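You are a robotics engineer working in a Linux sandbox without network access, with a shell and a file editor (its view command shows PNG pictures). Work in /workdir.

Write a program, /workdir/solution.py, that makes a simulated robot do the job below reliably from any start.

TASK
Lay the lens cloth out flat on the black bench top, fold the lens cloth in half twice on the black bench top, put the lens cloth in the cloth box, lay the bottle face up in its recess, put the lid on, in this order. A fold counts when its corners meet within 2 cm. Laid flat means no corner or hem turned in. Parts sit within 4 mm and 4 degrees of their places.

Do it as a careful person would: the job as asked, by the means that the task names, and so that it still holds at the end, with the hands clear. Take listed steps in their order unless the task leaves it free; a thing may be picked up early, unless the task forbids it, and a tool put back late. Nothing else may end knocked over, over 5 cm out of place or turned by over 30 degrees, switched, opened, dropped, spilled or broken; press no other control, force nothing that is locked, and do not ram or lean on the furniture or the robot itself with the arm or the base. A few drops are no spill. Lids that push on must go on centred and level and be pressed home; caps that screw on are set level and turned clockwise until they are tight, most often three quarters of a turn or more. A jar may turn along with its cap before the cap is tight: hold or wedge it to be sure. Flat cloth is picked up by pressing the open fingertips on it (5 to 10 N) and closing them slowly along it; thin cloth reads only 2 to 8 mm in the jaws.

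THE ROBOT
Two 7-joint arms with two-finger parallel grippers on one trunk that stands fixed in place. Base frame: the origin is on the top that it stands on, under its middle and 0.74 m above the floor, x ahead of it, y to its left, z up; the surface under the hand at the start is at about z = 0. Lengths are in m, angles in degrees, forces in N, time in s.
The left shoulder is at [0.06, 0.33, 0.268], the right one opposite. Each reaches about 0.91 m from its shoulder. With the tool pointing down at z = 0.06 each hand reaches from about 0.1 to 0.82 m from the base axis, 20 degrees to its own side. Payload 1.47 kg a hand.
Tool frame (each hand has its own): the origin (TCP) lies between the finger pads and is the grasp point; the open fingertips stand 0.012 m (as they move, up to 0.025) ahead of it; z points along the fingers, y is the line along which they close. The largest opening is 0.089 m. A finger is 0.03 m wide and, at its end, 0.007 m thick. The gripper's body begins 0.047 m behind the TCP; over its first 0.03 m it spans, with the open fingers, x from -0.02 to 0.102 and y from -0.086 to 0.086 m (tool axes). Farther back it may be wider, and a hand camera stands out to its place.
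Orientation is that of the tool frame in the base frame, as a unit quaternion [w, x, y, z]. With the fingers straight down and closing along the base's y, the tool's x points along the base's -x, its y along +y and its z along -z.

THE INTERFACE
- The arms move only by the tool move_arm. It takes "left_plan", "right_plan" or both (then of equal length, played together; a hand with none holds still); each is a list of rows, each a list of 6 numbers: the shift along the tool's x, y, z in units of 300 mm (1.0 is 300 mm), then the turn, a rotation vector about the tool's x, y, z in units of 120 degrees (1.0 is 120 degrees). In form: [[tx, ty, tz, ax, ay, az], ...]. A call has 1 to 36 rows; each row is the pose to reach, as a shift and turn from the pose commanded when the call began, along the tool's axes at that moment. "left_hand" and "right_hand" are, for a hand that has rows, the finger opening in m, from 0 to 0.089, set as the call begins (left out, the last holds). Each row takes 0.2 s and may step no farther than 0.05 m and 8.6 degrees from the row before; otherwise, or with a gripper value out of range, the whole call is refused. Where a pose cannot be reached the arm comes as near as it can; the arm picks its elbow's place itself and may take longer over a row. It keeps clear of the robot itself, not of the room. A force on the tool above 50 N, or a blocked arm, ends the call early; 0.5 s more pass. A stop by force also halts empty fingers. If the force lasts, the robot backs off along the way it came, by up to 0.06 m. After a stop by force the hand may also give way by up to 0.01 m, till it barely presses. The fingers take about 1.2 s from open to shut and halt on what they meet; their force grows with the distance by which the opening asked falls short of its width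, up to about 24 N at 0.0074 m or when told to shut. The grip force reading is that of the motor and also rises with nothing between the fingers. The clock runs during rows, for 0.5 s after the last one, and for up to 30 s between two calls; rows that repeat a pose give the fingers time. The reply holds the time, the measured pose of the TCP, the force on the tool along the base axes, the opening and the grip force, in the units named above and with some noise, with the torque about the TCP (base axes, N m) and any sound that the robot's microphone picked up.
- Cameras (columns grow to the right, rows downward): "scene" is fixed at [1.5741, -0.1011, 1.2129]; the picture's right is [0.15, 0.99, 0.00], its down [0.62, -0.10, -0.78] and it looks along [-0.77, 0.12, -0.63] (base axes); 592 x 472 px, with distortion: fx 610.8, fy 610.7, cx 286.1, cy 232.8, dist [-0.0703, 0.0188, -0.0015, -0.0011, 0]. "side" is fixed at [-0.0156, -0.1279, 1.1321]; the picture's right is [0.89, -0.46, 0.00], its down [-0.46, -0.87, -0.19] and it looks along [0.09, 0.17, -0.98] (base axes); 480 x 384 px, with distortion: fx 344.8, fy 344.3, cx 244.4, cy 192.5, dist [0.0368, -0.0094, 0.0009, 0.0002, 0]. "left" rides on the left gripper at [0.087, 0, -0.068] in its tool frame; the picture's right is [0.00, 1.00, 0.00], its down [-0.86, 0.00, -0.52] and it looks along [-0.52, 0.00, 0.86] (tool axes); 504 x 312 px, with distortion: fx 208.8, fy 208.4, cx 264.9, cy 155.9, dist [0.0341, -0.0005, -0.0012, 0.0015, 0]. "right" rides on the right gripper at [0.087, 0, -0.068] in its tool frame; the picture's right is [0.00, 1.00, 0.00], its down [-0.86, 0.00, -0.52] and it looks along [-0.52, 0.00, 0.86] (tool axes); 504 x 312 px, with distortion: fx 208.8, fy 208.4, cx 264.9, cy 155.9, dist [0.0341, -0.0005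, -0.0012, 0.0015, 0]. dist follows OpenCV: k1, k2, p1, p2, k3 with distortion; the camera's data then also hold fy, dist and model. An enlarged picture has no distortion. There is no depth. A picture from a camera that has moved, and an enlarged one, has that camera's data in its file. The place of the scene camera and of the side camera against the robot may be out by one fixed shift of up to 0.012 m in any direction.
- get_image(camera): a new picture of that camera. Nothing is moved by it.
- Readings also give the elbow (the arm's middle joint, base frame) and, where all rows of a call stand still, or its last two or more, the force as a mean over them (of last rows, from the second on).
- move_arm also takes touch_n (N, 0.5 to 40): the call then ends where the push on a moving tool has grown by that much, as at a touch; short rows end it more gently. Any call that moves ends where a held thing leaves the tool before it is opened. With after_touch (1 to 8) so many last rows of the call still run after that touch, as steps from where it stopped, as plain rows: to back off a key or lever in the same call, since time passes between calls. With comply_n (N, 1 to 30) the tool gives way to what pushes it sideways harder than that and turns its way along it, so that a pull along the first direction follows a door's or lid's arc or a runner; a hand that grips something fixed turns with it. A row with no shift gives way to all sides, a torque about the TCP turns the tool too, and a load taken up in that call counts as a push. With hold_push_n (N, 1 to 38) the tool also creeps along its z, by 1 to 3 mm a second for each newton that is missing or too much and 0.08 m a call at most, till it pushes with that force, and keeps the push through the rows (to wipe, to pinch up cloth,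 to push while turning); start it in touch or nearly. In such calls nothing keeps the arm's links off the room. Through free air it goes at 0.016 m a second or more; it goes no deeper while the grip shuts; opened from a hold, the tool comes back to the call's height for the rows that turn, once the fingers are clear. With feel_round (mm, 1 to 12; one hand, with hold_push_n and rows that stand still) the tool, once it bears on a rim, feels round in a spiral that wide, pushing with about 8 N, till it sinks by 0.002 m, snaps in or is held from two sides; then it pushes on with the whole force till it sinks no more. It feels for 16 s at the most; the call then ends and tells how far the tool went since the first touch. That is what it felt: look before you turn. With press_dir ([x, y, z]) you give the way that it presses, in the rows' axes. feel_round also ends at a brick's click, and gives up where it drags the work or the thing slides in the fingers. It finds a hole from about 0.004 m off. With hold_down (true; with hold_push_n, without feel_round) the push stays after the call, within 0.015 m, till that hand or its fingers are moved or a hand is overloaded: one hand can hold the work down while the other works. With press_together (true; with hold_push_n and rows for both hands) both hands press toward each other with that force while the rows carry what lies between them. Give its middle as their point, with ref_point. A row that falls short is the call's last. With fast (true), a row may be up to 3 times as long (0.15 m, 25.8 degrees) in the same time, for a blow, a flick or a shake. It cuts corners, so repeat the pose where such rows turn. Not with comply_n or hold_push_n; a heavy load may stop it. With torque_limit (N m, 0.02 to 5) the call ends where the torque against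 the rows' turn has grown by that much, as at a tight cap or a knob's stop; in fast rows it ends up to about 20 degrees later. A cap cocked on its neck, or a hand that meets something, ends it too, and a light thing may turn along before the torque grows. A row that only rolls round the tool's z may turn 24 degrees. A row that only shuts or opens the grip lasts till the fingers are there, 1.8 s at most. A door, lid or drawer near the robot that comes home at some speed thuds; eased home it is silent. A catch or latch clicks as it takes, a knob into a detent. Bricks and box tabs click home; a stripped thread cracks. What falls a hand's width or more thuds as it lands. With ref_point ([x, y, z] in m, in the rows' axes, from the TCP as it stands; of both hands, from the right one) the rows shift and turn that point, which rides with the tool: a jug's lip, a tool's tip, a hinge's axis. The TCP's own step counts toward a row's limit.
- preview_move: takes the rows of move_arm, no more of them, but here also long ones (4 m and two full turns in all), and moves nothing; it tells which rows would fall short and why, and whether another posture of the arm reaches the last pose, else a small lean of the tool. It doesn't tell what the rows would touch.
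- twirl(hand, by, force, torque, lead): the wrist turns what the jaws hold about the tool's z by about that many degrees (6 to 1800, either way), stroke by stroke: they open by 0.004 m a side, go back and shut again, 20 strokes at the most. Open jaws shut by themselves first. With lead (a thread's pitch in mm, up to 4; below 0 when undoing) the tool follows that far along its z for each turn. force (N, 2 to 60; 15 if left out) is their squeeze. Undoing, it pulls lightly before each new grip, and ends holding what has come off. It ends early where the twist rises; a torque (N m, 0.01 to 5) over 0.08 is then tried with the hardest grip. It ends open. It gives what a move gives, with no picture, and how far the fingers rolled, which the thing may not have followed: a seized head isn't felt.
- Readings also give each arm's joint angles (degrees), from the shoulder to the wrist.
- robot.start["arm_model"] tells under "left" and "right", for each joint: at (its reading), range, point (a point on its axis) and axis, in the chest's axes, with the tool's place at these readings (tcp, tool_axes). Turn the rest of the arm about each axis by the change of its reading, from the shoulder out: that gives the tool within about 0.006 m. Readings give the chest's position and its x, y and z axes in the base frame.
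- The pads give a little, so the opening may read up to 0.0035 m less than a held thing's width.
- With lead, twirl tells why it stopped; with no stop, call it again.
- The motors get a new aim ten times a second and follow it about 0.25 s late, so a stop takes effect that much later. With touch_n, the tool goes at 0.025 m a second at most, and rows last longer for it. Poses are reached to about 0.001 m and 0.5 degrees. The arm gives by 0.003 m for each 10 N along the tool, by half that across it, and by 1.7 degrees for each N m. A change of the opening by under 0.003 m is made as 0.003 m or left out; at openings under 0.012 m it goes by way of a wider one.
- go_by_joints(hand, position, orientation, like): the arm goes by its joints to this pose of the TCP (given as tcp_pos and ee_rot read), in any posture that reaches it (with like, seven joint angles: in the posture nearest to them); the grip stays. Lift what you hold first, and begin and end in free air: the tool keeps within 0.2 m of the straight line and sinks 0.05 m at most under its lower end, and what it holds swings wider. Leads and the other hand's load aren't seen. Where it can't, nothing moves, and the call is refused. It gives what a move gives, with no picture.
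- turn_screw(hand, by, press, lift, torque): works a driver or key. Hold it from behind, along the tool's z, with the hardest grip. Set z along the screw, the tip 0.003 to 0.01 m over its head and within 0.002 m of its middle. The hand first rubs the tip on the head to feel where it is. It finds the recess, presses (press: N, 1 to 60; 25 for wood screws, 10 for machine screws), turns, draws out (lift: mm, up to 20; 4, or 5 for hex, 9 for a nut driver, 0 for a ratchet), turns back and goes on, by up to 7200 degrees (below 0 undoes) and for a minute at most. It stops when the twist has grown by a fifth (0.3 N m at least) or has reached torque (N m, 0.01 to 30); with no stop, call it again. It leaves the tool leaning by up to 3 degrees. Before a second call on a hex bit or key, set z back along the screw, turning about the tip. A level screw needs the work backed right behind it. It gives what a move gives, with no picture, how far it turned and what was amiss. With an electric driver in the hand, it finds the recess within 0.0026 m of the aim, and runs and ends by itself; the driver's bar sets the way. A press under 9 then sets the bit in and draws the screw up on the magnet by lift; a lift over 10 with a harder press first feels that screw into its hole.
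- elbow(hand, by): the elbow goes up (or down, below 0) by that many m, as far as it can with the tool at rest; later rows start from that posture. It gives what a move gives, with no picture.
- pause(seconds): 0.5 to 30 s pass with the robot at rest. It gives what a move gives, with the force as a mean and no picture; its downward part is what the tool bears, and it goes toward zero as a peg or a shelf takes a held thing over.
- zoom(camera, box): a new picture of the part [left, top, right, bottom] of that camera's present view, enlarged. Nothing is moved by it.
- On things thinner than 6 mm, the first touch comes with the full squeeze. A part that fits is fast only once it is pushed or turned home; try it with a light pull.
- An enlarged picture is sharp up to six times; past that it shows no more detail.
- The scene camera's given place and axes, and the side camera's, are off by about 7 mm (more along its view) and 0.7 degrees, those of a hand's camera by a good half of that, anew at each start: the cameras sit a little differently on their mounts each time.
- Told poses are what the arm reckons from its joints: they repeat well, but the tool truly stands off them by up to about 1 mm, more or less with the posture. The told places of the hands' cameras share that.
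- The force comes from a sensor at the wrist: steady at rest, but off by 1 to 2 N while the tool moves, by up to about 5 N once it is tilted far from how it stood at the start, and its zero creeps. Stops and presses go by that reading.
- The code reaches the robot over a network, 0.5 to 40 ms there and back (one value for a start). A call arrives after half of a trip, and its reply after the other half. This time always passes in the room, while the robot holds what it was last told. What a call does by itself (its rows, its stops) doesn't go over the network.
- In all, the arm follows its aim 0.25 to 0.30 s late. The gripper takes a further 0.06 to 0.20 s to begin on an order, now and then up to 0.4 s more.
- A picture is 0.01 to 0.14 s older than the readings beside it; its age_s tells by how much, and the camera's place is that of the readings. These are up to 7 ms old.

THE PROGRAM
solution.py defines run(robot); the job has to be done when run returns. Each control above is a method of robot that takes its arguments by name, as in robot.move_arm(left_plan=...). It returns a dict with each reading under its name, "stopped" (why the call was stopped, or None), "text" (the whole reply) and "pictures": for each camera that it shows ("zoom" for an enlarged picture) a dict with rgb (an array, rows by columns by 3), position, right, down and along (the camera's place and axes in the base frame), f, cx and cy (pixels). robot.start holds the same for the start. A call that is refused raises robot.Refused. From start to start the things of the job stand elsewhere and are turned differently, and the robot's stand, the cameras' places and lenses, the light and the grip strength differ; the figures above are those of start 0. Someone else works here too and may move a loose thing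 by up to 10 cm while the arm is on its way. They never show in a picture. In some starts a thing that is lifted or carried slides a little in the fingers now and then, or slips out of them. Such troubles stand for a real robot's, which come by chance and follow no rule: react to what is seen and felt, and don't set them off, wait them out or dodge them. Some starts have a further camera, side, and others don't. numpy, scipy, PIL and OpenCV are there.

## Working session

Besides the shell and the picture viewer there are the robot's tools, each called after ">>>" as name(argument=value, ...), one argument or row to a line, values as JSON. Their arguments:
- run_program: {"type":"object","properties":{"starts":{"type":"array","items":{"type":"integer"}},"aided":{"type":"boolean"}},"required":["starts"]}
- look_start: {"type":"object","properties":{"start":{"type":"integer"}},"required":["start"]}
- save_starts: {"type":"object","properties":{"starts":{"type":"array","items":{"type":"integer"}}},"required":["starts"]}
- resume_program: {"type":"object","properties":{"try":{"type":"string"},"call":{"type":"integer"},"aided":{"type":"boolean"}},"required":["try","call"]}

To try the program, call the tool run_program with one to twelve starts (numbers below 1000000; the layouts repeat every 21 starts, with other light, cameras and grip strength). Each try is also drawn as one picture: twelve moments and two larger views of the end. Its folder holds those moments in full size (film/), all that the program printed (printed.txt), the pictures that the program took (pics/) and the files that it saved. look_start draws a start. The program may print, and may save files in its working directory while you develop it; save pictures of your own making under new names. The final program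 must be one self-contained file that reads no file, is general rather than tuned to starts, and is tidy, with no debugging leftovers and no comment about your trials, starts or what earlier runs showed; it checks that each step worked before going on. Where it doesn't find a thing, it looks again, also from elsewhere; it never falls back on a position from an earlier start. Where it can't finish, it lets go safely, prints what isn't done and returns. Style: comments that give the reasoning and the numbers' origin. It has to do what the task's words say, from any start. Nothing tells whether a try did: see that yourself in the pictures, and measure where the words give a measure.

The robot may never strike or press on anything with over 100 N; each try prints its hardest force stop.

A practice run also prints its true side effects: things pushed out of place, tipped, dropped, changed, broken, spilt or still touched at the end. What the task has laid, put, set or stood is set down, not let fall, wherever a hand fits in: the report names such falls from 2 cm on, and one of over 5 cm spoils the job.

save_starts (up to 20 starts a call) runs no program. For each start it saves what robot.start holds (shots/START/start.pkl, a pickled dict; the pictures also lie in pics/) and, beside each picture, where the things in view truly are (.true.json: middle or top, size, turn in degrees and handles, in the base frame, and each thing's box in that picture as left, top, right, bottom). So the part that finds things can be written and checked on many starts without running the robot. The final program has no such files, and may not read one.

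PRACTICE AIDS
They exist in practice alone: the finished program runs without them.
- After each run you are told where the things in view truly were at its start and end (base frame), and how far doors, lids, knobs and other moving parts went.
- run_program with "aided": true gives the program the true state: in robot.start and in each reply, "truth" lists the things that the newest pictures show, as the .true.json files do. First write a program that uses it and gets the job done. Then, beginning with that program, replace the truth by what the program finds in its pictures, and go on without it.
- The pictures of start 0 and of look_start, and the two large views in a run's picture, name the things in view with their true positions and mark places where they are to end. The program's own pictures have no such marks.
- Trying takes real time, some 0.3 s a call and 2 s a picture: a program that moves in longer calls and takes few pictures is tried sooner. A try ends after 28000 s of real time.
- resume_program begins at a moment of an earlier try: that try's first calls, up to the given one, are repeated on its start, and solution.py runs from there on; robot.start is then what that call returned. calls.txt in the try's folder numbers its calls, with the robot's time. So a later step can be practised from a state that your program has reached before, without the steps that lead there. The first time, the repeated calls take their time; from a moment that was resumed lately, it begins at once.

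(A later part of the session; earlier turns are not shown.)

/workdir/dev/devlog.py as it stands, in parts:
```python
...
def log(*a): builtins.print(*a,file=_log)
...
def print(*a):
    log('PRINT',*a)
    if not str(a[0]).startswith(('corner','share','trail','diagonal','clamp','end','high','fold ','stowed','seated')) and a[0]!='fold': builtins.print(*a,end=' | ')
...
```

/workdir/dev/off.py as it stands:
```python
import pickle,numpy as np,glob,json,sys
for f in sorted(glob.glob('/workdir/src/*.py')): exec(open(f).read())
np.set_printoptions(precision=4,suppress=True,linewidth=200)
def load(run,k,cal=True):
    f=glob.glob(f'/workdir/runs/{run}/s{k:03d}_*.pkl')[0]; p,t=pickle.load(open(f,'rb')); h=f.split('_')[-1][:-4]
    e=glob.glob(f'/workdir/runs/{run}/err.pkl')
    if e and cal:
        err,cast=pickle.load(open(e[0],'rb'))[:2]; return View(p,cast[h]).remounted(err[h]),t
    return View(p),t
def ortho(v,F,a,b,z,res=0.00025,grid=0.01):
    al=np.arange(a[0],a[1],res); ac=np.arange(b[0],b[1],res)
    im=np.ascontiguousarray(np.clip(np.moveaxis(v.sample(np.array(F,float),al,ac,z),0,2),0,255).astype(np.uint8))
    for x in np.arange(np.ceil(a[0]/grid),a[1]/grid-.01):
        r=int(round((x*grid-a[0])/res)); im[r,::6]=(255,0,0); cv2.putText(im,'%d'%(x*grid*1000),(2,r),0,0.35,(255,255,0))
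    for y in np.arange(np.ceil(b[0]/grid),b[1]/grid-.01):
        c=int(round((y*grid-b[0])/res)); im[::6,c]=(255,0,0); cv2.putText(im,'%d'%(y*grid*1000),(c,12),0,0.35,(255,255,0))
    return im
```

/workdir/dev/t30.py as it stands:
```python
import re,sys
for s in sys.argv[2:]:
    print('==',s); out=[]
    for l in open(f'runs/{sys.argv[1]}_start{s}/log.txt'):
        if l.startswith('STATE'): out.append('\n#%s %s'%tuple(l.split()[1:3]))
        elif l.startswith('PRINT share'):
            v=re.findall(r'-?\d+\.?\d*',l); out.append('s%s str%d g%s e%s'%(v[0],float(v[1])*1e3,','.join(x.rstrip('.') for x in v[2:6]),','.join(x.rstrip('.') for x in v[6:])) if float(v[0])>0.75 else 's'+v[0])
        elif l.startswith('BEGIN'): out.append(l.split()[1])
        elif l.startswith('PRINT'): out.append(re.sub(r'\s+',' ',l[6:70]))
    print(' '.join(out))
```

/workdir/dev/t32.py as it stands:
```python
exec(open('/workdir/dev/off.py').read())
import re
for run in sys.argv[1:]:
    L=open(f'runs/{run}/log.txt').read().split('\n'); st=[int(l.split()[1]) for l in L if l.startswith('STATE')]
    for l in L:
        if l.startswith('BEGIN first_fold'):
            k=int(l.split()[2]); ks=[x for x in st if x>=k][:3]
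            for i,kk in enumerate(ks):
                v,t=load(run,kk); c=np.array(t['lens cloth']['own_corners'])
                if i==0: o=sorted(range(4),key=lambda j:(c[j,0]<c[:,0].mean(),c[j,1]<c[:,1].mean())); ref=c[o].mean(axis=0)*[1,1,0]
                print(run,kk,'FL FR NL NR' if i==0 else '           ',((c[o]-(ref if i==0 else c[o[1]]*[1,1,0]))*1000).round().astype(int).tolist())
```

```bash
cd /workdir && python3 dev/t32.py 062_start54 062_start55 062_start57 062_start58 062_start60 062_start61 062_start62 062_start63 062_start64 062_start65; grep -n "no way" -B14 runs/062_start59/log.txt | head -60 | cut -c1-220
```

```text
062_start54 200 FL FR NL NR [[151, 4, 8], [154, -17, 1], [-148, 6, 1], [-159, 8, 1]]
062_start54 234             [[-3, 8, 14], [0, 0, 3], [-2, 4, 3], [0, 13, 1]]
062_start55 307 FL FR NL NR [[152, 1, 9], [159, -5, 9], [-152, 0, 1], [-158, 4, 1]]
062_start55 341             [[-10, 4, 15], [0, 0, 13], [-12, 5, 3], [-5, 5, 1]]
062_start57 302 FL FR NL NR [[155, 1, 2], [159, -5, 1], [-159, 4, 1], [-154, 0, 1]]
062_start57 336             [[-7, 4, 9], [0, 0, 3], [-5, 4, 3], [-11, 3, 6]]
062_start57 355             [[-7, 4, 9], [0, 0, 3], [-5, 4, 3], [-11, 3, 6]]
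062_start58 354 FL FR NL NR [[153, 3, 2], [159, -3, 1], [-156, 4, 8], [-155, -3, 1]]
062_start58 406             [[3, 1, -24], [0, 0, -24], [-298, 9, 8], [-298, 2, 1]]
062_start58 417             [[-1, 3, 5], [0, 0, 3], [-315, 7, 3], [-315, 3, 1]]
062_start60 250 FL FR NL NR [[160, 4, 5], [154, -2, 5], [-153, 3, 10], [-160, -4, 1]]
062_start60 284             [[2, 10, 8], [0, 0, 10], [-5, 8, 1], [-3, 8, 4]]
062_start60 328             [[-1, 9, -16], [0, 0, -14], [-11, 9, -13], [-7, 9, -12]]
062_start60 660 FL FR NL NR [[157, 5, 10], [155, -5, 4], [-155, 2, 3], [-156, -3, 4]]
062_start60 694             [[0, 14, 20], [0, 0, 14], [-9, 12, 9], [-4, 7, 7]]
062_start61 239 FL FR NL NR [[150, 1, 16], [161, -13, 5], [-160, 9, 5], [-151, 2, 4]]
062_start61 273             [[-19, 1, 18], [0, 0, 11], [6, 12, -28], [7, 4, -18]]
062_start61 308             [[-23, 0, 28], [0, 0, 29], [-2, 6, 5], [-19, 21, 12]]
062_start62 362 FL FR NL NR [[153, 1, 9], [159, -1, 8], [-153, 1, 1], [-158, 0, 17]]
062_start62 396             [[-10, -1, 11], [0, 0, 9], [-10, 2, 3], [-5, 2, 1]]
062_start63 180 FL FR NL NR [[155, 0, 10], [158, -4, 3], [-160, 4, 5], [-153, 0, 1]]
062_start63 214             [[-9, 2, 10], [0, 0, 6], [-7, 3, 1], [-14, 0, 3]]
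062_start64 238 FL FR NL NR [[154, 1, 9], [159, -3, 1], [-159, 5, 2], [-154, -2, 1]]
062_start64 272             [[-9, 3, 11], [0, 0, 1], [-8, 5, 1], [-13, 1, 3]]
062_start65 363 FL FR NL NR [[156, 2, 2], [157, 1, 1], [-153, 1, 14], [-160, -3, 1]]
062_start65 397             [[-1, -1, 8], [0, 0, 6], [-3, -3, 1], [2, -8, 5]]
697-     right [  0.508   0.169   0.047 128.817  -0.252  -0.261] F [1.6, -0.6, 0.6] w 0.0 22.1 j [50, 51, -3, 70, 3, 57, -82]
698-[#299 458s real 656] move_arm {'right_plan': 1, 'touch_n': 2}
699-     right [  0.507   0.168   0.03  128.305  -0.203  -0.156] F [1.7, -0.8, 1.0] w 0.0 22.9 j [50, 52, -3, 71, 3, 55, -81]
700-[#300 460s real 659] move_arm {'right_plan': 7, 'touch_n': 2}
701-     right [  0.507   0.169   0.026 128.305   0.256   0.003] F [1.6, -0.6, 1.7] w 0.0 22.6 j [49, 53, -3, 70, 3, 56, -81]
702-   !! ["stopped in row 7 (right hand): the force on the tool changed by as much as was asked; the commanded pose now lies on the row's line, as far along as the tool got"]
703-[#301 461s real 661] move_arm {'right_plan': 2, 'hold_push_n': 4, 'right_hand': 0.0}
704-     right [  0.508   0.169   0.026 128.305   0.256   0.003] F [1.0, -1.4, 4.1] w 0.0 22.6 j [49, 53, -3, 70, 3, 56, -81]
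705-[#302 462s real 664] move_arm {'right_plan': 2, 'hold_push_n': 4}
706-     right [  0.516   0.176   0.026 128.305   0.256   0.003] F [1.0, -1.6, 4.1] w 0.0 22.7 j [49, 56, -2, 65, 3, 58, -81]
707-[#303 464s real 666] move_arm {'right_plan': 3}
708-     right [  0.515   0.175   0.117 128.817   0.409   0.058] F [1.6, -0.7, 0.5] w 0.0 23.0 j [49, 49, -2, 61, 2, 69, -81]
709-[#304 467s real 669] go_by_joints {}
710-     right [ 0.212 -0.004  0.16  65.092 -0.158  0.035] F [1.6, -0.7, 0.5] w 0.0 22.6 j [61, -16, 3, 145, 1, 50, 0]
711:PRINT laying the cloth flat: it found no way there; nothing moved
--
765-     right [  0.502   0.167   0.046 128.202   0.103  -0.05 ] F [1.5, -1.0, 1.1] w 0.0 21.7 j [50, 50, -3, 72, 2, 57, -81]
766-[#327 499s real 698] move_arm {'right_plan': 1, 'touch_n': 2}
767-     right [  0.503   0.166   0.031 128.202   0.103  -0.05 ] F [1.5, -0.8, 1.0] w 0.0 21.3 j [50, 51, -2, 72, 2, 55, -81]
768-[#328 501s real 701] move_arm {'right_plan': 7, 'touch_n': 2}
769-     right [  0.503   0.168   0.026 128.305  -0.616   0.044] F [1.6, -0.9, 1.9] w 0.0 21.7 j [51, 52, -5, 72, 4, 54, -82]
770-   !! ["stopped in row 6 (right hand): the force on the tool changed by as much as was asked; the commanded pose now lies on the row's line, as far along as the tool got"]
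771-[#329 502s real 703] move_arm {'right_plan': 2, 'hold_push_n': 4, 'right_hand': 0.0}
772-     right [  0.504   0.167   0.026 128.305  -0.512  -0.006] F [1.4, -0.1, 3.0] w 0.0 21.3 j [51, 52, -5, 72, 4, 54, -82]
773-[#330 503s real 704] move_arm {'right_plan': 2, 'hold_push_n': 4}
774-     right [  0.512   0.174   0.026 128.305  -0.616   0.044] F [0.3, -1.6, 4.8] w 0.0 21.1 j [51, 54, -5, 68, 4, 56, -82]
775-[#331 504s real 706] move_arm {'right_plan': 3}
776-     right [  0.512   0.174   0.118 128.305  -0.616   0.044] F [1.6, -0.5, 1.1] w 0.0 21.4 j [50, 48, -4, 64, 3, 67, -81]
777-[#332 507s real 708] go_by_joints {}
778-     right [ 0.212 -0.004  0.16  64.837  0.061 -0.097] F [1.3, -0.6, 0.9] w 0.0 21.7 j [61, -16, 3, 145, 1, 50, 0]
779:PRINT laying the cloth flat: it found no way there; nothing moved
--
810-     right [  0.511   0.171   0.046 128.049  -0.462   0.098] F [1.2, -0.7, 1.0] w 0.0 19.4 j [50, 52, -3, 69, 3, 58, -81]
811-[#345 527s real 723] move_arm {'right_plan': 1, 'touch_n': 2}
812-     right [  0.511   0.171   0.032 128.049   0.106  -0.306] F [1.0, -0.7, 0.6] w 0.0 19.6 j [50, 53, -3, 68, 3, 57, -81]
813-[#346 528s real 726] move_arm {'right_plan': 8, 'touch_n': 2}
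814-     right [  0.511   0.172   0.026 128.049   0.106  -0.306] F [1.1, -0.5, 1.9] w 0.0 19.1 j [49, 54, -3, 68, 3, 56, -81]
815-   !! ["stopped in row 6 (right hand): the force on the tool changed by as much as was asked; the commanded pose now lies on the row's line, as far along as the tool got"]
816-[#347 529s real 727] move_arm {'right_plan': 2, 'hold_push_n': 4, 'right_hand': 0.0}
817-     right [  0.511   0.172   0.026 128.049   0.106  -0.306] F [0.5, -1.3, 4.3] w 0.0 19.5 j [49, 54, -3, 68, 3, 56, -81]
818-[#348 530s real 729] move_arm {'right_plan': 2, 'hold_push_n': 4}
819-     right [  0.52    0.179   0.026 128.049   0.106  -0.306] F [0.9, -1.0, 4.4] w 0.0 19.6 j [49, 57, -2, 63, 3, 59, -81]
820-[#349 532s real 731] move_arm {'right_plan': 3}
821-     right [  0.519   0.18    0.12  128.049   0.103  -0.05 ] F [1.3, -0.6, 1.4] w 0.0 19.4 j [49, 51, -2, 58, 2, 70, -81]
822-[#350 534s real 733] go_by_joints {}
823-     right [ 0.212 -0.004  0.16  64.837 -0.316  0.071] F [1.1, -0.7, 1.0] w 0.0 19.5 j [66, -16, -1, 145, 0, 50, 0]
824:PRINT laying the cloth flat: it found no way there; nothing moved
--
855-     right [  0.517   0.176   0.045 127.639   0.103  -0.051] F [0.9, -0.8, 1.2] w 0.0 22.9 j [50, 54, -3, 64, 3, 60, -81]
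856-[#363 554s real 752] move_arm {'right_plan': 1, 'touch_n': 2}
857-     right [  0.518   0.176   0.032 127.639   0.103  -0.051] F [0.9, -0.5, 1.0] w 0.0 22.9 j [50, 56, -3, 64, 3, 59, -81]
858-[#364 556s real 754] move_arm {'right_plan': 8, 'touch_n': 2}
859-     right [  0.518   0.176   0.026 127.639   0.103  -0.051] F [1.1, -0.6, 1.6] w 0.0 22.6 j [49, 56, -3, 64, 3, 58, -81]
860-   !! ["stopped in row 7 (right hand): the force on the tool changed by as much as was asked; the commanded pose now lies on the row's line, as far along as the tool got"]
861-[#365 557s real 756] move_arm {'right_plan': 2, 'hold_push_n': 4, 'right_hand': 0.0}
862-     right [  0.518   0.176   0.026 127.639   0.103  -0.051] F [0.8, -0.9, 2.9] w 0.0 22.9 j [49, 56, -3, 64, 3, 58, -81]
863-[#366 558s real 757] move_arm {'right_plan': 2, 'hold_push_n': 4}
864-     right [  0.528   0.183   0.026 127.639   0.103  -0.051] F [0.6, -1.1, 3.2] w 0.0 22.6 j [49, 60, -3, 58, 3, 61, -81]
865-[#367 559s real 759] move_arm {'right_plan': 3}
866-     right [  0.527   0.183   0.118 127.639   0.103  -0.051] F [0.8, -0.8, 0.7] w 0.0 22.2 j [49, 54, -2, 54, 2, 71, -80]
```

```bash
cd /workdir && cat dev/crop.py; python3 dev/t30.py 062 61 59 | cut -c1-260 | head -24; ls runs/062_start54 | grep png | tr '\n' ' '; python3 dev/crop.py 062_start54:171 062_start54:200 062_start54:234 062_start61:210 062_start61:239 062_start61:273
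```

```text
exec(open('/workdir/dev/off.py').read())
ims=[]
for a in sys.argv[1:]:
    run,k=a.split(':'); v,t=load(run,int(k)); o=Outline(v); c=np.array(t['lens cloth']['own_corners'])
    al=np.arange(0.56,0.14,-0.001)+0; ac=np.arange(0.21,-0.21,-0.001)
    im=np.ascontiguousarray(np.clip(np.moveaxis(v.sample(np.array([0,o.middle[1],0.]),al,ac,0.002),0,2),0,255).astype(np.uint8))
    g=im.astype(float); m=np.median(g[is_yellow(*np.moveaxis(g,2,0))],axis=0); y=is_yellow(*np.moveaxis(g,2,0)); im[y]=np.clip(m+(g[y]-m)*3,0,255)
    for x in c: cv2.circle(im,(int((0.21-x[1]+o.middle[1])*1000),int((0.56-x[0])*1000)),2,(255,0,0),-1); cv2.putText(im,'%d'%(x[2]*1000),(int((0.21-x[1]+o.middle[1])*1000)+5,int((0.56-x[0])*1000)),0,0.4,(255,255,255))
    cv2.putText(im,a[4:],(2,12),0,0.45,(255,0,0)); ims.append(cv2.resize(im,(380,380)))
while len(ims)%4: ims.append(ims[0]*0)
cv2.imwrite('/tmp/a.png',np.vstack([np.hstack(ims[i:i+4]) for i in range(0,len(ims),4)])[:,:,::-1])
== 61

#35 0.22 s0.21 unfurl trail left 0.168  trail right 0.286  trail left 0.357  trail right 0.398  diagonal 0.32  
#131 0.5 s0.51 way 1 -81  spread 
#167 0.84 s0.81 str4 g4,6,55,56 e-1,-1,-4,1 draw 
#176 0.98 s0.99 str8 g8,6,12,4 e3,-3,1,-2 tend corner [ 0.186 -0.115] 6 0  corner [ 0.504 -0.121] 6 0  corner [0.503 0.191] 16 11  tease corner [0.187 0.198] 4 0  
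#193 0.99 s1.00 str5 g7,6,7,5 e0,-1,1,2 tend corner [ 0.187 -0.114] 6 0  corner [ 0.502 -0.122] 6 0  corner [0.507 0.192] 10 8  tease corner [0.19 0.203] 5 0  
#210 0.99 s1.00 str5 g5,7,6,6 e3,-1,0,2 tend corner [0.193 0.206] 5 0  corner [ 0.188 -0.112] 5 0  corner [ 0.501 -0.122] 5 0  corner [0.509 0.193] 9 10  first_fold 
#239 0.5 TRUE miss 0.021  fold [ 0.345 -0.058 179.548] 0.0075 [ 1. 0. 11. 2.] [ 4. 3. second_fold clamp left 0.0032  clamp right 0.0027  end [ 0.518 -0.059 -4.072 0.167]  
#273 0.26 TRUE miss 0.053  fold [ 0.456 -0.058 87.53 ] 0.0019 [ 3. 3. 13. 14.] [10. 0. 2 stow clamp left 0.0053  TRUE miss 0.033  fold [ 0.308 0.382 168.991] 0.0263 [ 3. 34. 5. 24.] [ 19.  folding the cloth: the fold is not neat  
#308 0.22 s0.22 unfurl trail left 0.329  trail right 0.384  diagonal 0.34  
#374 0.67 s0.68 way 1 -86  spread 
#410 0.82 s0.79 str9 g13,4,52,67 e-0,1,-5,-0 draw 
#419 0.98 s0.99 str8 g5,12,5,15 e5,-4,0,-2 tend corner [ 0.179 -0.107] 3 0  corner [ 0.499 -0.122] 12 1  tease corner [0.512 0.188] 5 1  corner [0.197 0.205] 18 9  tease 
#443 0.99 s1.01 str4 g4,6,5,13 e1,-1,3,2 tend corner [ 0.175 -0.1 ] 2 0  corner [ 0.49 -0.121] 6 0  corner [0.51 0.192] 5 1  laying the cloth flat: it found no way there; nothing moved  
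#453 0.99 s1.01 str4 g3,6,5,13 e1,-1,3,2 tend corner [ 0.175 -0.1 ] 2 0  corner [ 0.49 -0.121] 6 0  corner [0.51 0.192] 5 1  corner [0.193 0.216] 16 7  tease laying the cloth flat: the right hand fell short of its goal  clearing the right hand: the cloth has s
#471 0.99 s1.01 str4 g3,6,5,13 e1,-1,3,2 tend corner [ 0.175 -0.1 ] 2 0  corner [ 0.49 -0.121] 6 0  corner [0.51 0.193] 5 2  laying the cloth flat: it found no way there; nothing moved  
#481 0.99 s1.00 str4 g3,6,5,13 e1,-1,3,1 tend corner [ 0.175 -0.1 ] 1 0  corner [ 0.49 -0.121] 6 0  corner [0.51 0.192] 5 2  laying the cloth flat: it found no way there; nothing moved  
#491 0.99 s1.01 str4 g4,6,5,13 e1,-1,3,2 tend corner [ 0.175 -0.1 ] 2 0  corner [ 0.49 -0.121] 5 0  corner [0.51 0.192] 5 1  laying the cloth flat: it found no way there; nothing moved  
#501 0.99 s1.00 str4 g4,6,5,13 e1,-1,3,2 tend corner [ 0.175 -0.1 ] 2 0  corner [ 0.49 -0.121] 6 0  corner [0.51 0.192] 5 0  laying the cloth flat: it found no way there; nothing moved  
#511 0.99 s1.00 str4 g4,6,5,13 e1,-1,3,2 tend corner [ 0.175 -0.1 ] 2 0  corner [ 0.49 -0.121] 5 0  corner [0.51 0.192] 5 1  laying the cloth flat: it found no way there; nothing moved  
#521 0.99 s1.00 str4 g3,6,5,13 e1,-1,3,1 tend corner [ 0.175 -0.1 ] 2 0  corner [ 0.49 -0.121] 5 0  corner [0.51 0.192] 5 1  laying the cloth flat: it found no way there; nothing moved  
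#531 0.99 s1.01 str4 g3,6,5,13 e1,-1,3,2 tend corner [ 0.175 -0.1 ] 2 0  corner [ 0.49 -0.122] 6 0  corner [0.51 0.192] 5 1  laying the cloth flat: it found no way there; nothing moved  
#541 0.99 s1.00 str4 g3,6,5,13 e1,-1,3,2 tend corner [ 0.175 -0.1 ] 2 0  corner [ 0.49 -0.121] 6 0  corner [0.51 0.192] 5 1  corner [0.193 0.216] 16 7  tease laying the cloth flat: the right hand fell short of its goal  
film.png s006_left.png s008_left.png s010_left.png s012_left.png s014_left.png s017_right.png s019_right.png s021_right.png s023_right.png s025_right.png s027_right.png s030_right.png s032_right.png s042_right.png s044_right.png s046_right.png s059_right.png s061_right.png s063_right.png s066_left.png s080_right.png s085_right.png s098_left.png s100_left.png s123_right.png s126_right.png s138_left.png s162_right.png s171_right.png s173_right.png s175_right.png s177_right.png s179_right.png s200_right.png s227_right.png s234_right.png s238_left.png s261_left.png s263_left.png s267_right.png s282_left.png s284_left.png s286_left.png s300_left.png s315_left.png s317_left.png s319_left.png s334_left.png s338_right.png s351_left.png s353_left.png s355_left.png s371_left.png 
```

View /tmp/a.png

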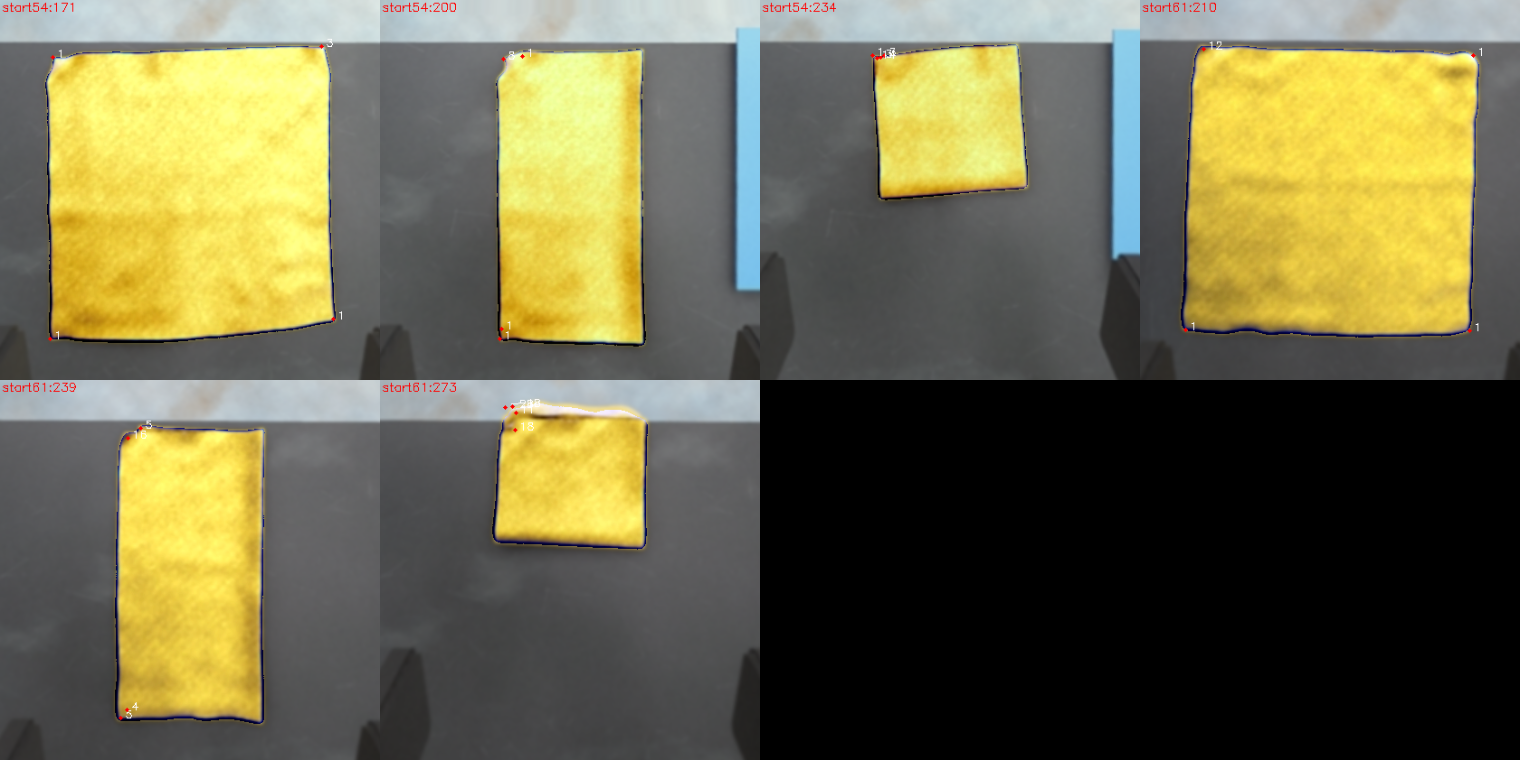

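```bash
cd /workdir && awk '/BEGIN stow/{f=1} f{print; if(++n>42) exit}' runs/062_start57/log.txt | cut -c1-200; echo ======; grep -n "no room that way" -B22 runs/062_start54/log.txt | cut -c1-200
```

```text
BEGIN stow 336
[#337 595s real 1217] go_by_joints {}
     right [ 0.42  -0.451  0.26   0.115 -0.     0.115] F [0.0, 0.1, 0.0] w 0.0888 0.1 j [-15, -18, -2, 130, 0, 68, -17]
[#338 597s real 1219] go_by_joints {}
     left [  0.35    0.151   0.282 -31.466  -0.031  -0.11 ] F [-0.1, 0.8, -0.6] w 0.0155 0.1 j [31, -26, 0, 133, 0, 73, 0]
[#339 599s real 1220] move_arm {'left_plan': 1, 'left_hand': 0.089}
     left [  0.351   0.152   0.282 -31.576  -0.031  -0.11 ] F [-0.1, 0.9, -0.6] w 0.0888 0.0 j [31, -26, 0, 133, 0, 73, 0]
[#340 599s real 1221] zoom {'camera': 'left', 'box': [145, 3, 385, 242]}
   cloth [[0.504, -0.026, 0.003], [0.493, -0.023, 0.006], [0.499, -0.022, 0.003], [0.497, -0.022, 0.009]] 0.27 top 0.026
[#341 601s real 1222] go_by_joints {}
     left [ 0.42   0.451  0.26   0.115 -0.     0.115] F [-0.1, 1.0, -0.3] w 0.0888 0.1 j [-16, -18, -2, 130, 0, 68, -18]
[#342 603s real 1224] go_by_joints {}
     left [  0.557  -0.026   0.11  -43.029  47.849  69.314] F [-0.1, 0.8, -0.8] w 0.0888 0.1 j [12, 65, 0, 64, 71, 103, -51]
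[#343 605s real 1225] move_arm {'left_plan': 5, 'left_hand': 0.04}
     left [  0.558  -0.026   0.054 -42.885  48.113  69.237] F [0.0, 1.0, -0.4] w 0.0399 0.1 j [12, 73, 0, 57, 70, 102, -52]
[#344 606s real 1226] move_arm {'left_plan': 3, 'left_hand': 0.04}
     left [  0.541  -0.026   0.02  -42.253  47.462  69.862] F [-0.2, 0.8, -0.6] w 0.0399 0.1 j [12, 74, 0, 61, 69, 100, -57]
[#345 608s real 1227] go_by_joints {}
     right [ 0.313 -0.102  0.12   0.115 -0.115  0.344] F [0.0, 0.0, 0.0] w 0.0888 0.0 j [36, -15, 5, 152, 1, 43, 40]
[#346 609s real 1228] move_arm {'right_plan': 4, 'right_hand': 0.08}
     right [ 0.312 -0.103  0.03   0.115  0.229 -0.229] F [-0.2, 0.0, -0.1] w 0.0799 0.1 j [35, 0, 6, 155, 0, 23, 41]
[#347 611s real 1229] move_arm {'right_plan': 1, 'touch_n': 3}
     right [ 0.313 -0.102  0.018  0.115 -0.    -0.   ] F [-1.1, -0.9, 6.7] w 0.0713 3.2 j [36, 3, 5, 155, -1, 21, 42]
   !! ["stopped in row 1 (right hand): the force on the tool changed by as much as was asked; the commanded pose now lies on the row's line, as far along as the tool got"]
[#348 611s real 1229] move_arm {'right_plan': 10}
     right [ 0.313 -0.103  0.016  0.115 -0.     0.115] F [-0.1, 0.0, -0.2] w 0.0799 0.0 j [35, 3, 5, 155, -1, 20, 42]
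   !! ['stopped in row 2 (right hand): the held thing left the tool; the commanded pose is now the measured one']
PRINT folding the cloth: stopped in row 2 (right hand): the held thing left the tool; the commanded pose is now the measured one
[#349 613s real 1230] move_arm {'left_plan': 8}
     left [  0.565   0.011   0.12  -42.397  47.624  69.642] F [0.1, 0.8, -0.5] w 0.0399 0.0 j [7, 63, 1, 65, 67, 105, -51]
[#350 616s real 1232] go_by_joints {}
     left [ 0.421  0.45   0.26   0.229 -0.115  0.114] F [0.1, 0.6, -0.7] w 0.0399 0.0 j [-14, -18, -3, 130, -1, 68, -17]
[#351 618s real 1233] move_arm {'right_plan': 6}
     right [ 0.313 -0.103  0.121  0.    -0.115 -0.   ] F [0.0, 0.0, -0.2] w 0.0799 0.1 j [35, -15, 6, 152, 2, 43, 40]
[#352 621s real 1235] go_by_joints {}
     right [ 0.42  -0.45   0.26   0.115 -0.    -0.   ] F [-0.1, 0.1, 0.0] w 0.0799 0.1 j [-15, -18, -2, 130, 0, 68, -17]
[#353 624s real 1237] go_by_joints {}
     right [ 0.395 -0.124  0.363 -0.229 -5.731  0.011] F [0.0, 0.0, 0.0] w 0.0799 0.1 j [27, -20, 4, 116, -1, 79, 32]
[#354 626s real 1238] move_arm {'right_plan': 1, 'right_hand': 0.089}
     right [ 0.394 -0.123  0.363 -0.229 -5.731  0.011] F [-0.3, -0.2, 0.1] w 0.0888 0.0 j [27, -20, 5, 116, -1, 79, 32]
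[#355 626s real 1238] zoom {'camera': 'right', 'box': [144, 1, 385, 241]}
   cloth [[0.504, -0.026, 0.003], [0.493, -0.023, 0.006], [0.499, -0.022, 0.003], [0.497, -0.022, 0.009]] 0.27 top 0.026
STATE 355 0.27
======
678-[#288 496s real 822] move_arm {'left_plan': 5, 'left_hand': 0.064}
679-     left [  0.347   0.043   0.08  -90.     -0.      5.838] F [0.2, 0.1, -0.2] w 0.0636 0.1 j [48, 0, -5, 145, 8, 30, -53]
680-[#289 499s real 824] move_arm {'left_plan': 2, 'touch_n': 6}
681-     left [  0.346   0.042   0.035 -89.675  -0.099   6.404] F [0.7, -0.1, -0.3] w 0.0636 0.1 j [48, 8, -3, 146, 13, 21, -57]
682-[#290 500s real 825] move_arm {'left_plan': 1, 'left_hand': 0.0}
683-     left [  0.346   0.042   0.035 -89.675  -0.018   6.324] F [0.4, 0.1, 0.2] w 0.0341 28.3 j [48, 8, -3, 145, 13, 21, -57]
684-[#291 501s real 827] move_arm {'left_plan': 4}
685-     left [  0.347   0.043   0.096 -89.675  -0.018   6.324] F [0.4, -0.2, -0.9] w 0.0341 27.3 j [47, -1, -4, 144, 8, 32, -52]
686-[#292 505s real 830] move_arm {'left_plan': 17}
687-     left [  0.203   0.48    0.095 -90.083  14.477  21.152] F [0.0, 0.0, -0.8] w 0.0341 27.8 j [2, -27, -53, 156, -17, 67, -122]
688-[#293 506s real 831] elbow {'by': 0.1}
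689-     left [  0.203   0.48    0.095 -90.083  14.639  21.149] F [0.0, 0.4, -1.0] w 0.0341 27.9 j [-15, -20, -34, 156, -7, 65, -131]
690-   !! ['left hand out of reach, approached as far as the arm can: row 1']
691-[#294 509s real 833] move_arm {'left_plan': 2, 'touch_n': 5}
692-     left [  0.203   0.48    0.061 -90.083  14.56   21.07 ] F [0.6, 0.2, 0.6] w 0.0341 28.1 j [-13, -13, -36, 158, -5, 57, -134]
693-   !! ["stopped in row 2 (left hand): the force on the tool changed by as much as was asked; the commanded pose now lies on the row's line, as far along as the tool got"]
694-[#295 510s real 834] move_arm {'left_plan': 1, 'left_hand': 0.041}
695-     left [  0.203   0.48    0.061 -90.083  14.56   21.07 ] F [0.4, 0.0, -0.1] w 0.0413 0.4 j [-13, -13, -36, 158, -5, 57, -134]
696-[#296 510s real 835] move_arm {'left_plan': 1}
697-     left [  0.203   0.48    0.081 -90.083  14.56   21.07 ] F [0.2, 0.2, -0.1] w 0.0413 0.1 j [-14, -17, -35, 157, -7, 62, -132]
698-[#297 511s real 835] move_arm {'left_plan': 2}
699-     left [  0.202   0.481   0.135 -90.083  14.4    20.913] F [0.7, 0.3, 0.0] w 0.0413 0.0 j [-16, -26, -32, 153, -9, 74, -128]
700:PRINT placing the bottle: the left arm has no room that way
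```

```bash
cd /workdir && awk '/BEGIN second_fold/{f=1} f{print; if(++n>100) exit}' runs/062_start58/log.txt | grep -v "^\[#" | cut -c1-150 | sed -n 1,48p; ls runs/062_start58/film runs/062_start60/film | head -40
```

```text
BEGIN second_fold 354
     right [ 0.42  -0.451  0.259  0.229 -0.     0.229] F [-0.4, 1.1, -0.8] w 0.0885 0.1 j [-15, -18, -2, 130, -1, 68, -17]
     left [  0.558   0.012   0.11  -43.029  48.072  69.207] F [2.9, -3.2, 1.0] w 0.0137 0.1 j [7, 63, 1, 66, 67, 105, -52]
     left [  0.557   0.015   0.054 -42.397  47.488  69.61 ] F [2.5, -3.1, 1.0] w 0.0395 0.1 j [7, 71, 1, 62, 66, 103, -55]
     left [  0.541   0.013   0.02  -42.972  47.974  69.087] F [2.8, -3.3, 0.9] w 0.0395 0.1 j [7, 73, 2, 63, 65, 101, -58]
     right [ 0.456 -0.098  0.12  -0.115  0.115  0.229] F [-0.6, 1.0, -0.6] w 0.0885 0.1 j [28, 6, 1, 128, 0, 45, 30]
     right [ 0.456 -0.097  0.045  0.458 -0.114 -0.23 ] F [-0.4, 0.8, -0.7] w 0.0596 0.0 j [28, 15, 2, 131, 0, 33, 30]
     right [ 0.457 -0.098  0.031 -0.229 -0.    -0.229] F [-0.4, 1.0, -0.8] w 0.0596 0.1 j [28, 17, 2, 131, 0, 31, 31]
     right [ 0.456 -0.097  0.023 -0.115 -0.114  0.229] F [-0.4, 0.7, 0.0] w 0.0596 0.1 j [28, 19, 1, 130, -1, 30, 31]
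   !! ["stopped in row 7 (right hand): the force on the tool changed by as much as was asked; the commanded pose now lies on the row's line, as far al
     right [ 0.456 -0.096  0.023 -0.115 -0.114  0.229] F [-1.9, 0.4, 4.6] w 0.0599 1.4 j [28, 19, 1, 130, -1, 29, 31]
     right [ 0.501 -0.096  0.023 -0.115 -0.114  0.115] F [-1.5, 1.7, 3.3] w 0.0596 1.1 j [26, 24, 1, 122, -1, 33, 28]
     right [ 0.501 -0.097  0.117 -0.115 -0.114  0.344] F [-0.8, 0.9, -0.8] w 0.0596 0.0 j [26, 13, 1, 119, 0, 47, 28]
     left [  0.542   0.013   0.026 -42.972  47.974  69.087] F [2.5, -3.5, 0.9] w 0.0395 0.1 j [7, 72, 2, 64, 65, 101, -58]
     left [  0.543   0.015   0.021 -42.798  47.516  69.929] F [2.5, -3.3, 0.9] w 0.03 0.0 j [7, 73, 2, 64, 65, 101, -59]
     left [  0.545   0.015   0.016 -42.597  48.105  69.434] F [2.3, -3.2, 1.0] w 0.016 0.1 j [7, 75, 2, 61, 64, 102, -57]
     left [  0.545   0.013   0.007 -43.116  47.932  69.058] F [2.5, -3.2, 3.3] w 0.0028 7.2 j [7, 76, 2, 60, 64, 101, -58]
PRINT clamp left 0.0028
     right [  0.577  -0.122   0.059  42.397  47.735 -69.589] F [-0.6, 1.0, -1.5] w 0.0703 0.1 j [-13, 76, 22, 56, 42, 104, -49]
     right [  0.537  -0.121  -0.002  42.942  47.9   -69.601] F [-0.2, 1.1, -1.9] w 0.0703 0.1 j [-13, 76, 21, 66, 40, 98, -58]
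     right [  0.536  -0.123   0.042  43.086  47.947 -69.434] F [-0.4, 0.7, -1.5] w 0.0703 0.0 j [-15, 69, 22, 72, 41, 98, -56]
     right [  0.539  -0.124   0.033  42.916  47.74  -68.937] F [-0.4, 1.2, -1.8] w 0.0543 0.1 j [-15, 71, 21, 70, 41, 98, -56]
     right [  0.542  -0.127   0.026  42.653  48.18  -69.47 ] F [-0.4, 1.2, -1.7] w 0.0395 0.0 j [-15, 73, 21, 68, 40, 99, -56]
     right [  0.543  -0.127   0.022  43.086  47.947 -69.434] F [-0.1, 1.1, -1.6] w 0.0297 0.0 j [-14, 74, 21, 67, 40, 99, -56]
     right [  0.544  -0.128   0.015  42.373  47.179 -69.304] F [-0.4, 0.9, -1.6] w 0.0157 0.9 j [-14, 74, 21, 66, 40, 99, -56]
     right [  0.545  -0.127   0.006  42.854  48.35  -69.506] F [-0.3, 1.1, -1.7] w 0.0112 24.9 j [-14, 77, 21, 63, 40, 100, -56]
PRINT clamp right 0.0112
     right [  0.542  -0.127   0.026  43.23   48.13  -69.296] F [-0.4, 1.3, -1.7] w 0.0403 0.1 j [-15, 73, 22, 68, 40, 99, -56]
     right [  0.583  -0.127   0.026  42.716  47.395 -69.175] F [-0.5, 1.0, -1.4] w 0.0403 0.1 j [-11, 83, 23, 47, 40, 105, -49]
     right [  0.577  -0.122   0.058  42.453  47.721 -69.762] F [-0.4, 0.8, -1.6] w 0.0703 0.0 j [-13, 76, 23, 56, 41, 104, -49]
     right [  0.537  -0.122  -0.001  42.741  47.618 -69.618] F [-0.4, 0.6, -1.6] w 0.0703 0.0 j [-13, 76, 19, 66, 41, 98, -58]
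     right [  0.536  -0.121   0.04   43.23   48.329 -69.104] F [-0.2, 0.9, -1.6] w 0.0703 0.1 j [-14, 69, 20, 71, 42, 99, -57]
     right [  0.539  -0.124   0.033  42.629  47.646 -69.271] F [-0.5, 1.0, -1.3] w 0.0552 0.0 j [-14, 70, 20, 70, 42, 99, -57]
     right [  0.542  -0.126   0.026  42.798  47.828 -69.685] F [-0.4, 0.9, -1.4] w 0.0403 0.2 j [-14, 72, 20, 68, 42, 100, -57]
     right [  0.542  -0.127   0.022  42.629  47.646 -69.271] F [-0.4, 1.1, -1.4] w 0.0305 0.1 j [-14, 73, 20, 67, 41, 99, -57]
     right [  0.545  -0.127   0.014  43.373  48.288 -69.074] F [-0.4, 1.2, -1.4] w 0.0165 0.0 j [-13, 75, 20, 64, 41, 100, -57]
     right [  0.546  -0.127   0.007  42.509  47.908 -69.745] F [-0.4, 0.9, -1.4] w 0.002 28.3 j [-13, 77, 20, 63, 41, 100, -56]
PRINT clamp right 0.002
     right [  0.542  -0.126   0.026  42.772  47.581 -69.158] F [0.0, 1.2, -1.6] w 0.04 0.0 j [-14, 72, 20, 68, 41, 99, -57]
     right [  0.582  -0.127   0.026  42.653  48.068 -69.523] F [-0.7, 1.3, -1.9] w 0.04 0.1 j [-11, 84, 22, 46, 41, 107, -49]
     right [  0.577  -0.122   0.06   42.885  47.689 -69.535] F [-0.4, 0.9, -1.6] w 0.07 0.1 j [-12, 76, 22, 56, 42, 104, -50]
     right [  0.537  -0.122  -0.002  42.629  47.646 -69.271] F [-0.1, 1.1, -1.4] w 0.07 0.1 j [-13, 76, 20, 66, 40, 98, -58]
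     right [  0.536  -0.122   0.04   42.942  48.011 -69.548] F [-0.3, 0.8, -1.6] w 0.07 0.1 j [-15, 69, 22, 72, 41, 98, -57]
     right [  0.539  -0.124   0.034  42.772  47.805 -69.051] F [-0.1, 1.0, -1.5] w 0.0549 0.2 j [-15, 71, 21, 70, 41, 98, -56]
     right [  0.541  -0.127   0.026  43.086  48.059 -69.38 ] F [0.0, 1.1, -1.5] w 0.04 0.0 j [-14, 73, 21, 68, 41, 99, -56]
     right [  0.544  -0.128   0.022  43.086  48.059 -69.38 ] F [-0.5, 1.2, -1.5] w 0.03 0.1 j [-14, 74, 21, 66, 40, 100, -56]
     right [  0.544  -0.127   0.015  42.285  47.093 -69.559] F [-0.3, 1.1, -1.6] w 0.016 0.0 j [-14, 74, 21, 66, 40, 99, -56]
     right [  0.546  -0.127   0.006  42.397  48.048 -69.345] F [-0.2, 1.0, -1.2] w 0.002 27.4 j [-14, 77, 21, 63, 40, 100, -56]
runs/062_start58/film:
00_0s.png
01_50s.png
02_87s.png
03_145s.png
04_204s.png
05_316s.png
06_440s.png
07_641s.png
08_751s.png
09_926s.png
10_1082s.png
11_1304s.png

runs/062_start60/film:
00_0s.png
01_46s.png
02_88s.png
03_144s.png
04_202s.png
05_320s.png
06_443s.png
07_646s.png
08_756s.png
09_936s.png
10_1097s.png
11_1301s.png
```

```bash
cd /workdir && python3 - <<'P'
import glob,re
for d in sorted(glob.glob('runs/06[02]_start*')):
    L=open(d+'/log.txt').read().split('\n'); out=[]; st=''
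    for i,l in enumerate(L):
        if l.startswith('BEGIN second') or l.startswith('BEGIN stow'): st=l.split()[1][:3]; out.append('| '+st)
        if l.startswith('PRINT clamp'):
            p=L[i-1] if ' w ' in L[i-1] else L[i-2]
            m=re.search(r'F (\[.*?\]) w (\S+) (\S+)',p); 
            # next row of the same hand after lifting
            h=l.split()[2]; nxt=[re.search(r' w (\S+) (\S+)',q).groups() for q in L[i+1:i+45] if q.startswith('     '+h) and ' w ' in q][:2]
            out.append('%s %.1f@%.0f(%s)'%(h[0],float(m.group(2))*1e3,float(m.group(3)),'%.1f@%.0f'%(float(nxt[0][0])*1e3,float(nxt[0][1])) if nxt else ''))
        if l.startswith('PRINT TRUE'): out.append('miss'+l.split()[-1][2:])
    print(d[5:],' '.join(out))
P
```

```text
060_start42 
060_start43 miss007 | sec l 2.8@28(2.8@28) r 2.4@29(2.4@27) miss012 | sto l 5.2@6(5.2@5) miss009
060_start44 miss004 | sec l 3.3@5(3.3@5) r 2.7@26(2.7@26) miss013 | sto l 4.8@6(4.8@6) miss012
060_start45 miss030 | sec l 2.9@4()
060_start46 
060_start47 miss013 | sec l 2.7@28(2.7@28) r 2.3@28(2.7@28) miss014 | sto l 4.6@28(4.6@28) miss014
060_start48 miss017 | sec l 2.3@28(2.3@28) r 2.7@28(2.7@29) miss017 | sto
060_start49 miss009 | sec l 2.9@28(2.9@29) r 2.4@28(2.4@28) miss010 | sto l 4.4@28(4.4@28) miss016
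060_start50 miss021 | sec l 2.0@28(40.1@0) l 2.0@28(40.1@0) l 2.0@29(29.9@0)
060_start51 miss027 | sec l 3.3@7(2.6@6) r 2.3@28(2.3@28) miss025 | sto l 5.6@4(5.6@3) miss025
060_start52 miss021 | sec l 2.9@8(2.9@8) r 12.7@28(12.7@28) miss016 | sec l 2.9@28(2.9@28) r 2.9@28(2.9@28)
060_start53 miss009 | sec l 3.1@4(3.1@5) r 2.3@27(2.3@28) miss015 | sto l 3.9@27(40.0@0) l 5.2@4(5.2@4) miss015
062_start54 miss022 | sec l 3.1@6(3.1@6) r 2.9@22(2.9@28) miss014 | sto l 4.1@27(4.1@28) miss012
062_start55 miss009 | sec l 3.2@4(3.6@4) r 2.8@25(2.8@25) miss016 | sto l 4.3@25(4.1@25) miss019
062_start56 
062_start57 miss007 | sec l 2.6@28(2.6@28) r 2.6@28(2.6@28) miss012 | sto
062_start58 miss010 | sec l 2.8@7() r 11.2@25(40.3@0) r 2.0@28(40.0@0) r 2.0@27(30.0@0)
062_start59 
062_start60 miss013 | sec l 2.9@28(2.3@28) r 2.9@28(2.3@28) miss013 | sto l 3.6@28(39.5@0) l 3.9@28(40.0@0) l 3.9@26(29.9@0) miss012 | sec l 2.3@28(2.3@28) r 3.6@3(3.9@3) miss016 | sto l 4.4@9(3.9@7) miss025
062_start61 miss021 | sec l 3.2@7(3.2@7) r 2.7@22(2.7@23) miss053 | sto l 5.3@3(2.7@23) miss033
062_start62 miss017 | sec l 2.9@28(2.9@27) r 2.9@28(2.9@28) miss012 | sto l 4.4@28(4.4@29) miss021
062_start63 miss009 | sec l 2.8@9(2.8@9) r 2.8@25(2.8@25) miss014 | sto l 4.3@25(4.1@25) miss016
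062_start64 miss010 | sec l 3.0@24(3.0@24) r 3.0@25(3.0@25) miss014 | sto l 4.4@25(4.1@24) miss017
062_start65 miss015 | sec l 2.9@28(2.9@28) r 2.4@28(2.4@28) miss008 | sto l 4.3@22(4.0@28) miss010
```

```bash
cd /workdir && python3 dev/crop.py 062_start58:325 062_start58:354 062_start58:406 062_start58:417 062_start60:250 062_start60:284 062_start60:328 062_start60:339
```

```text
(no output)
```

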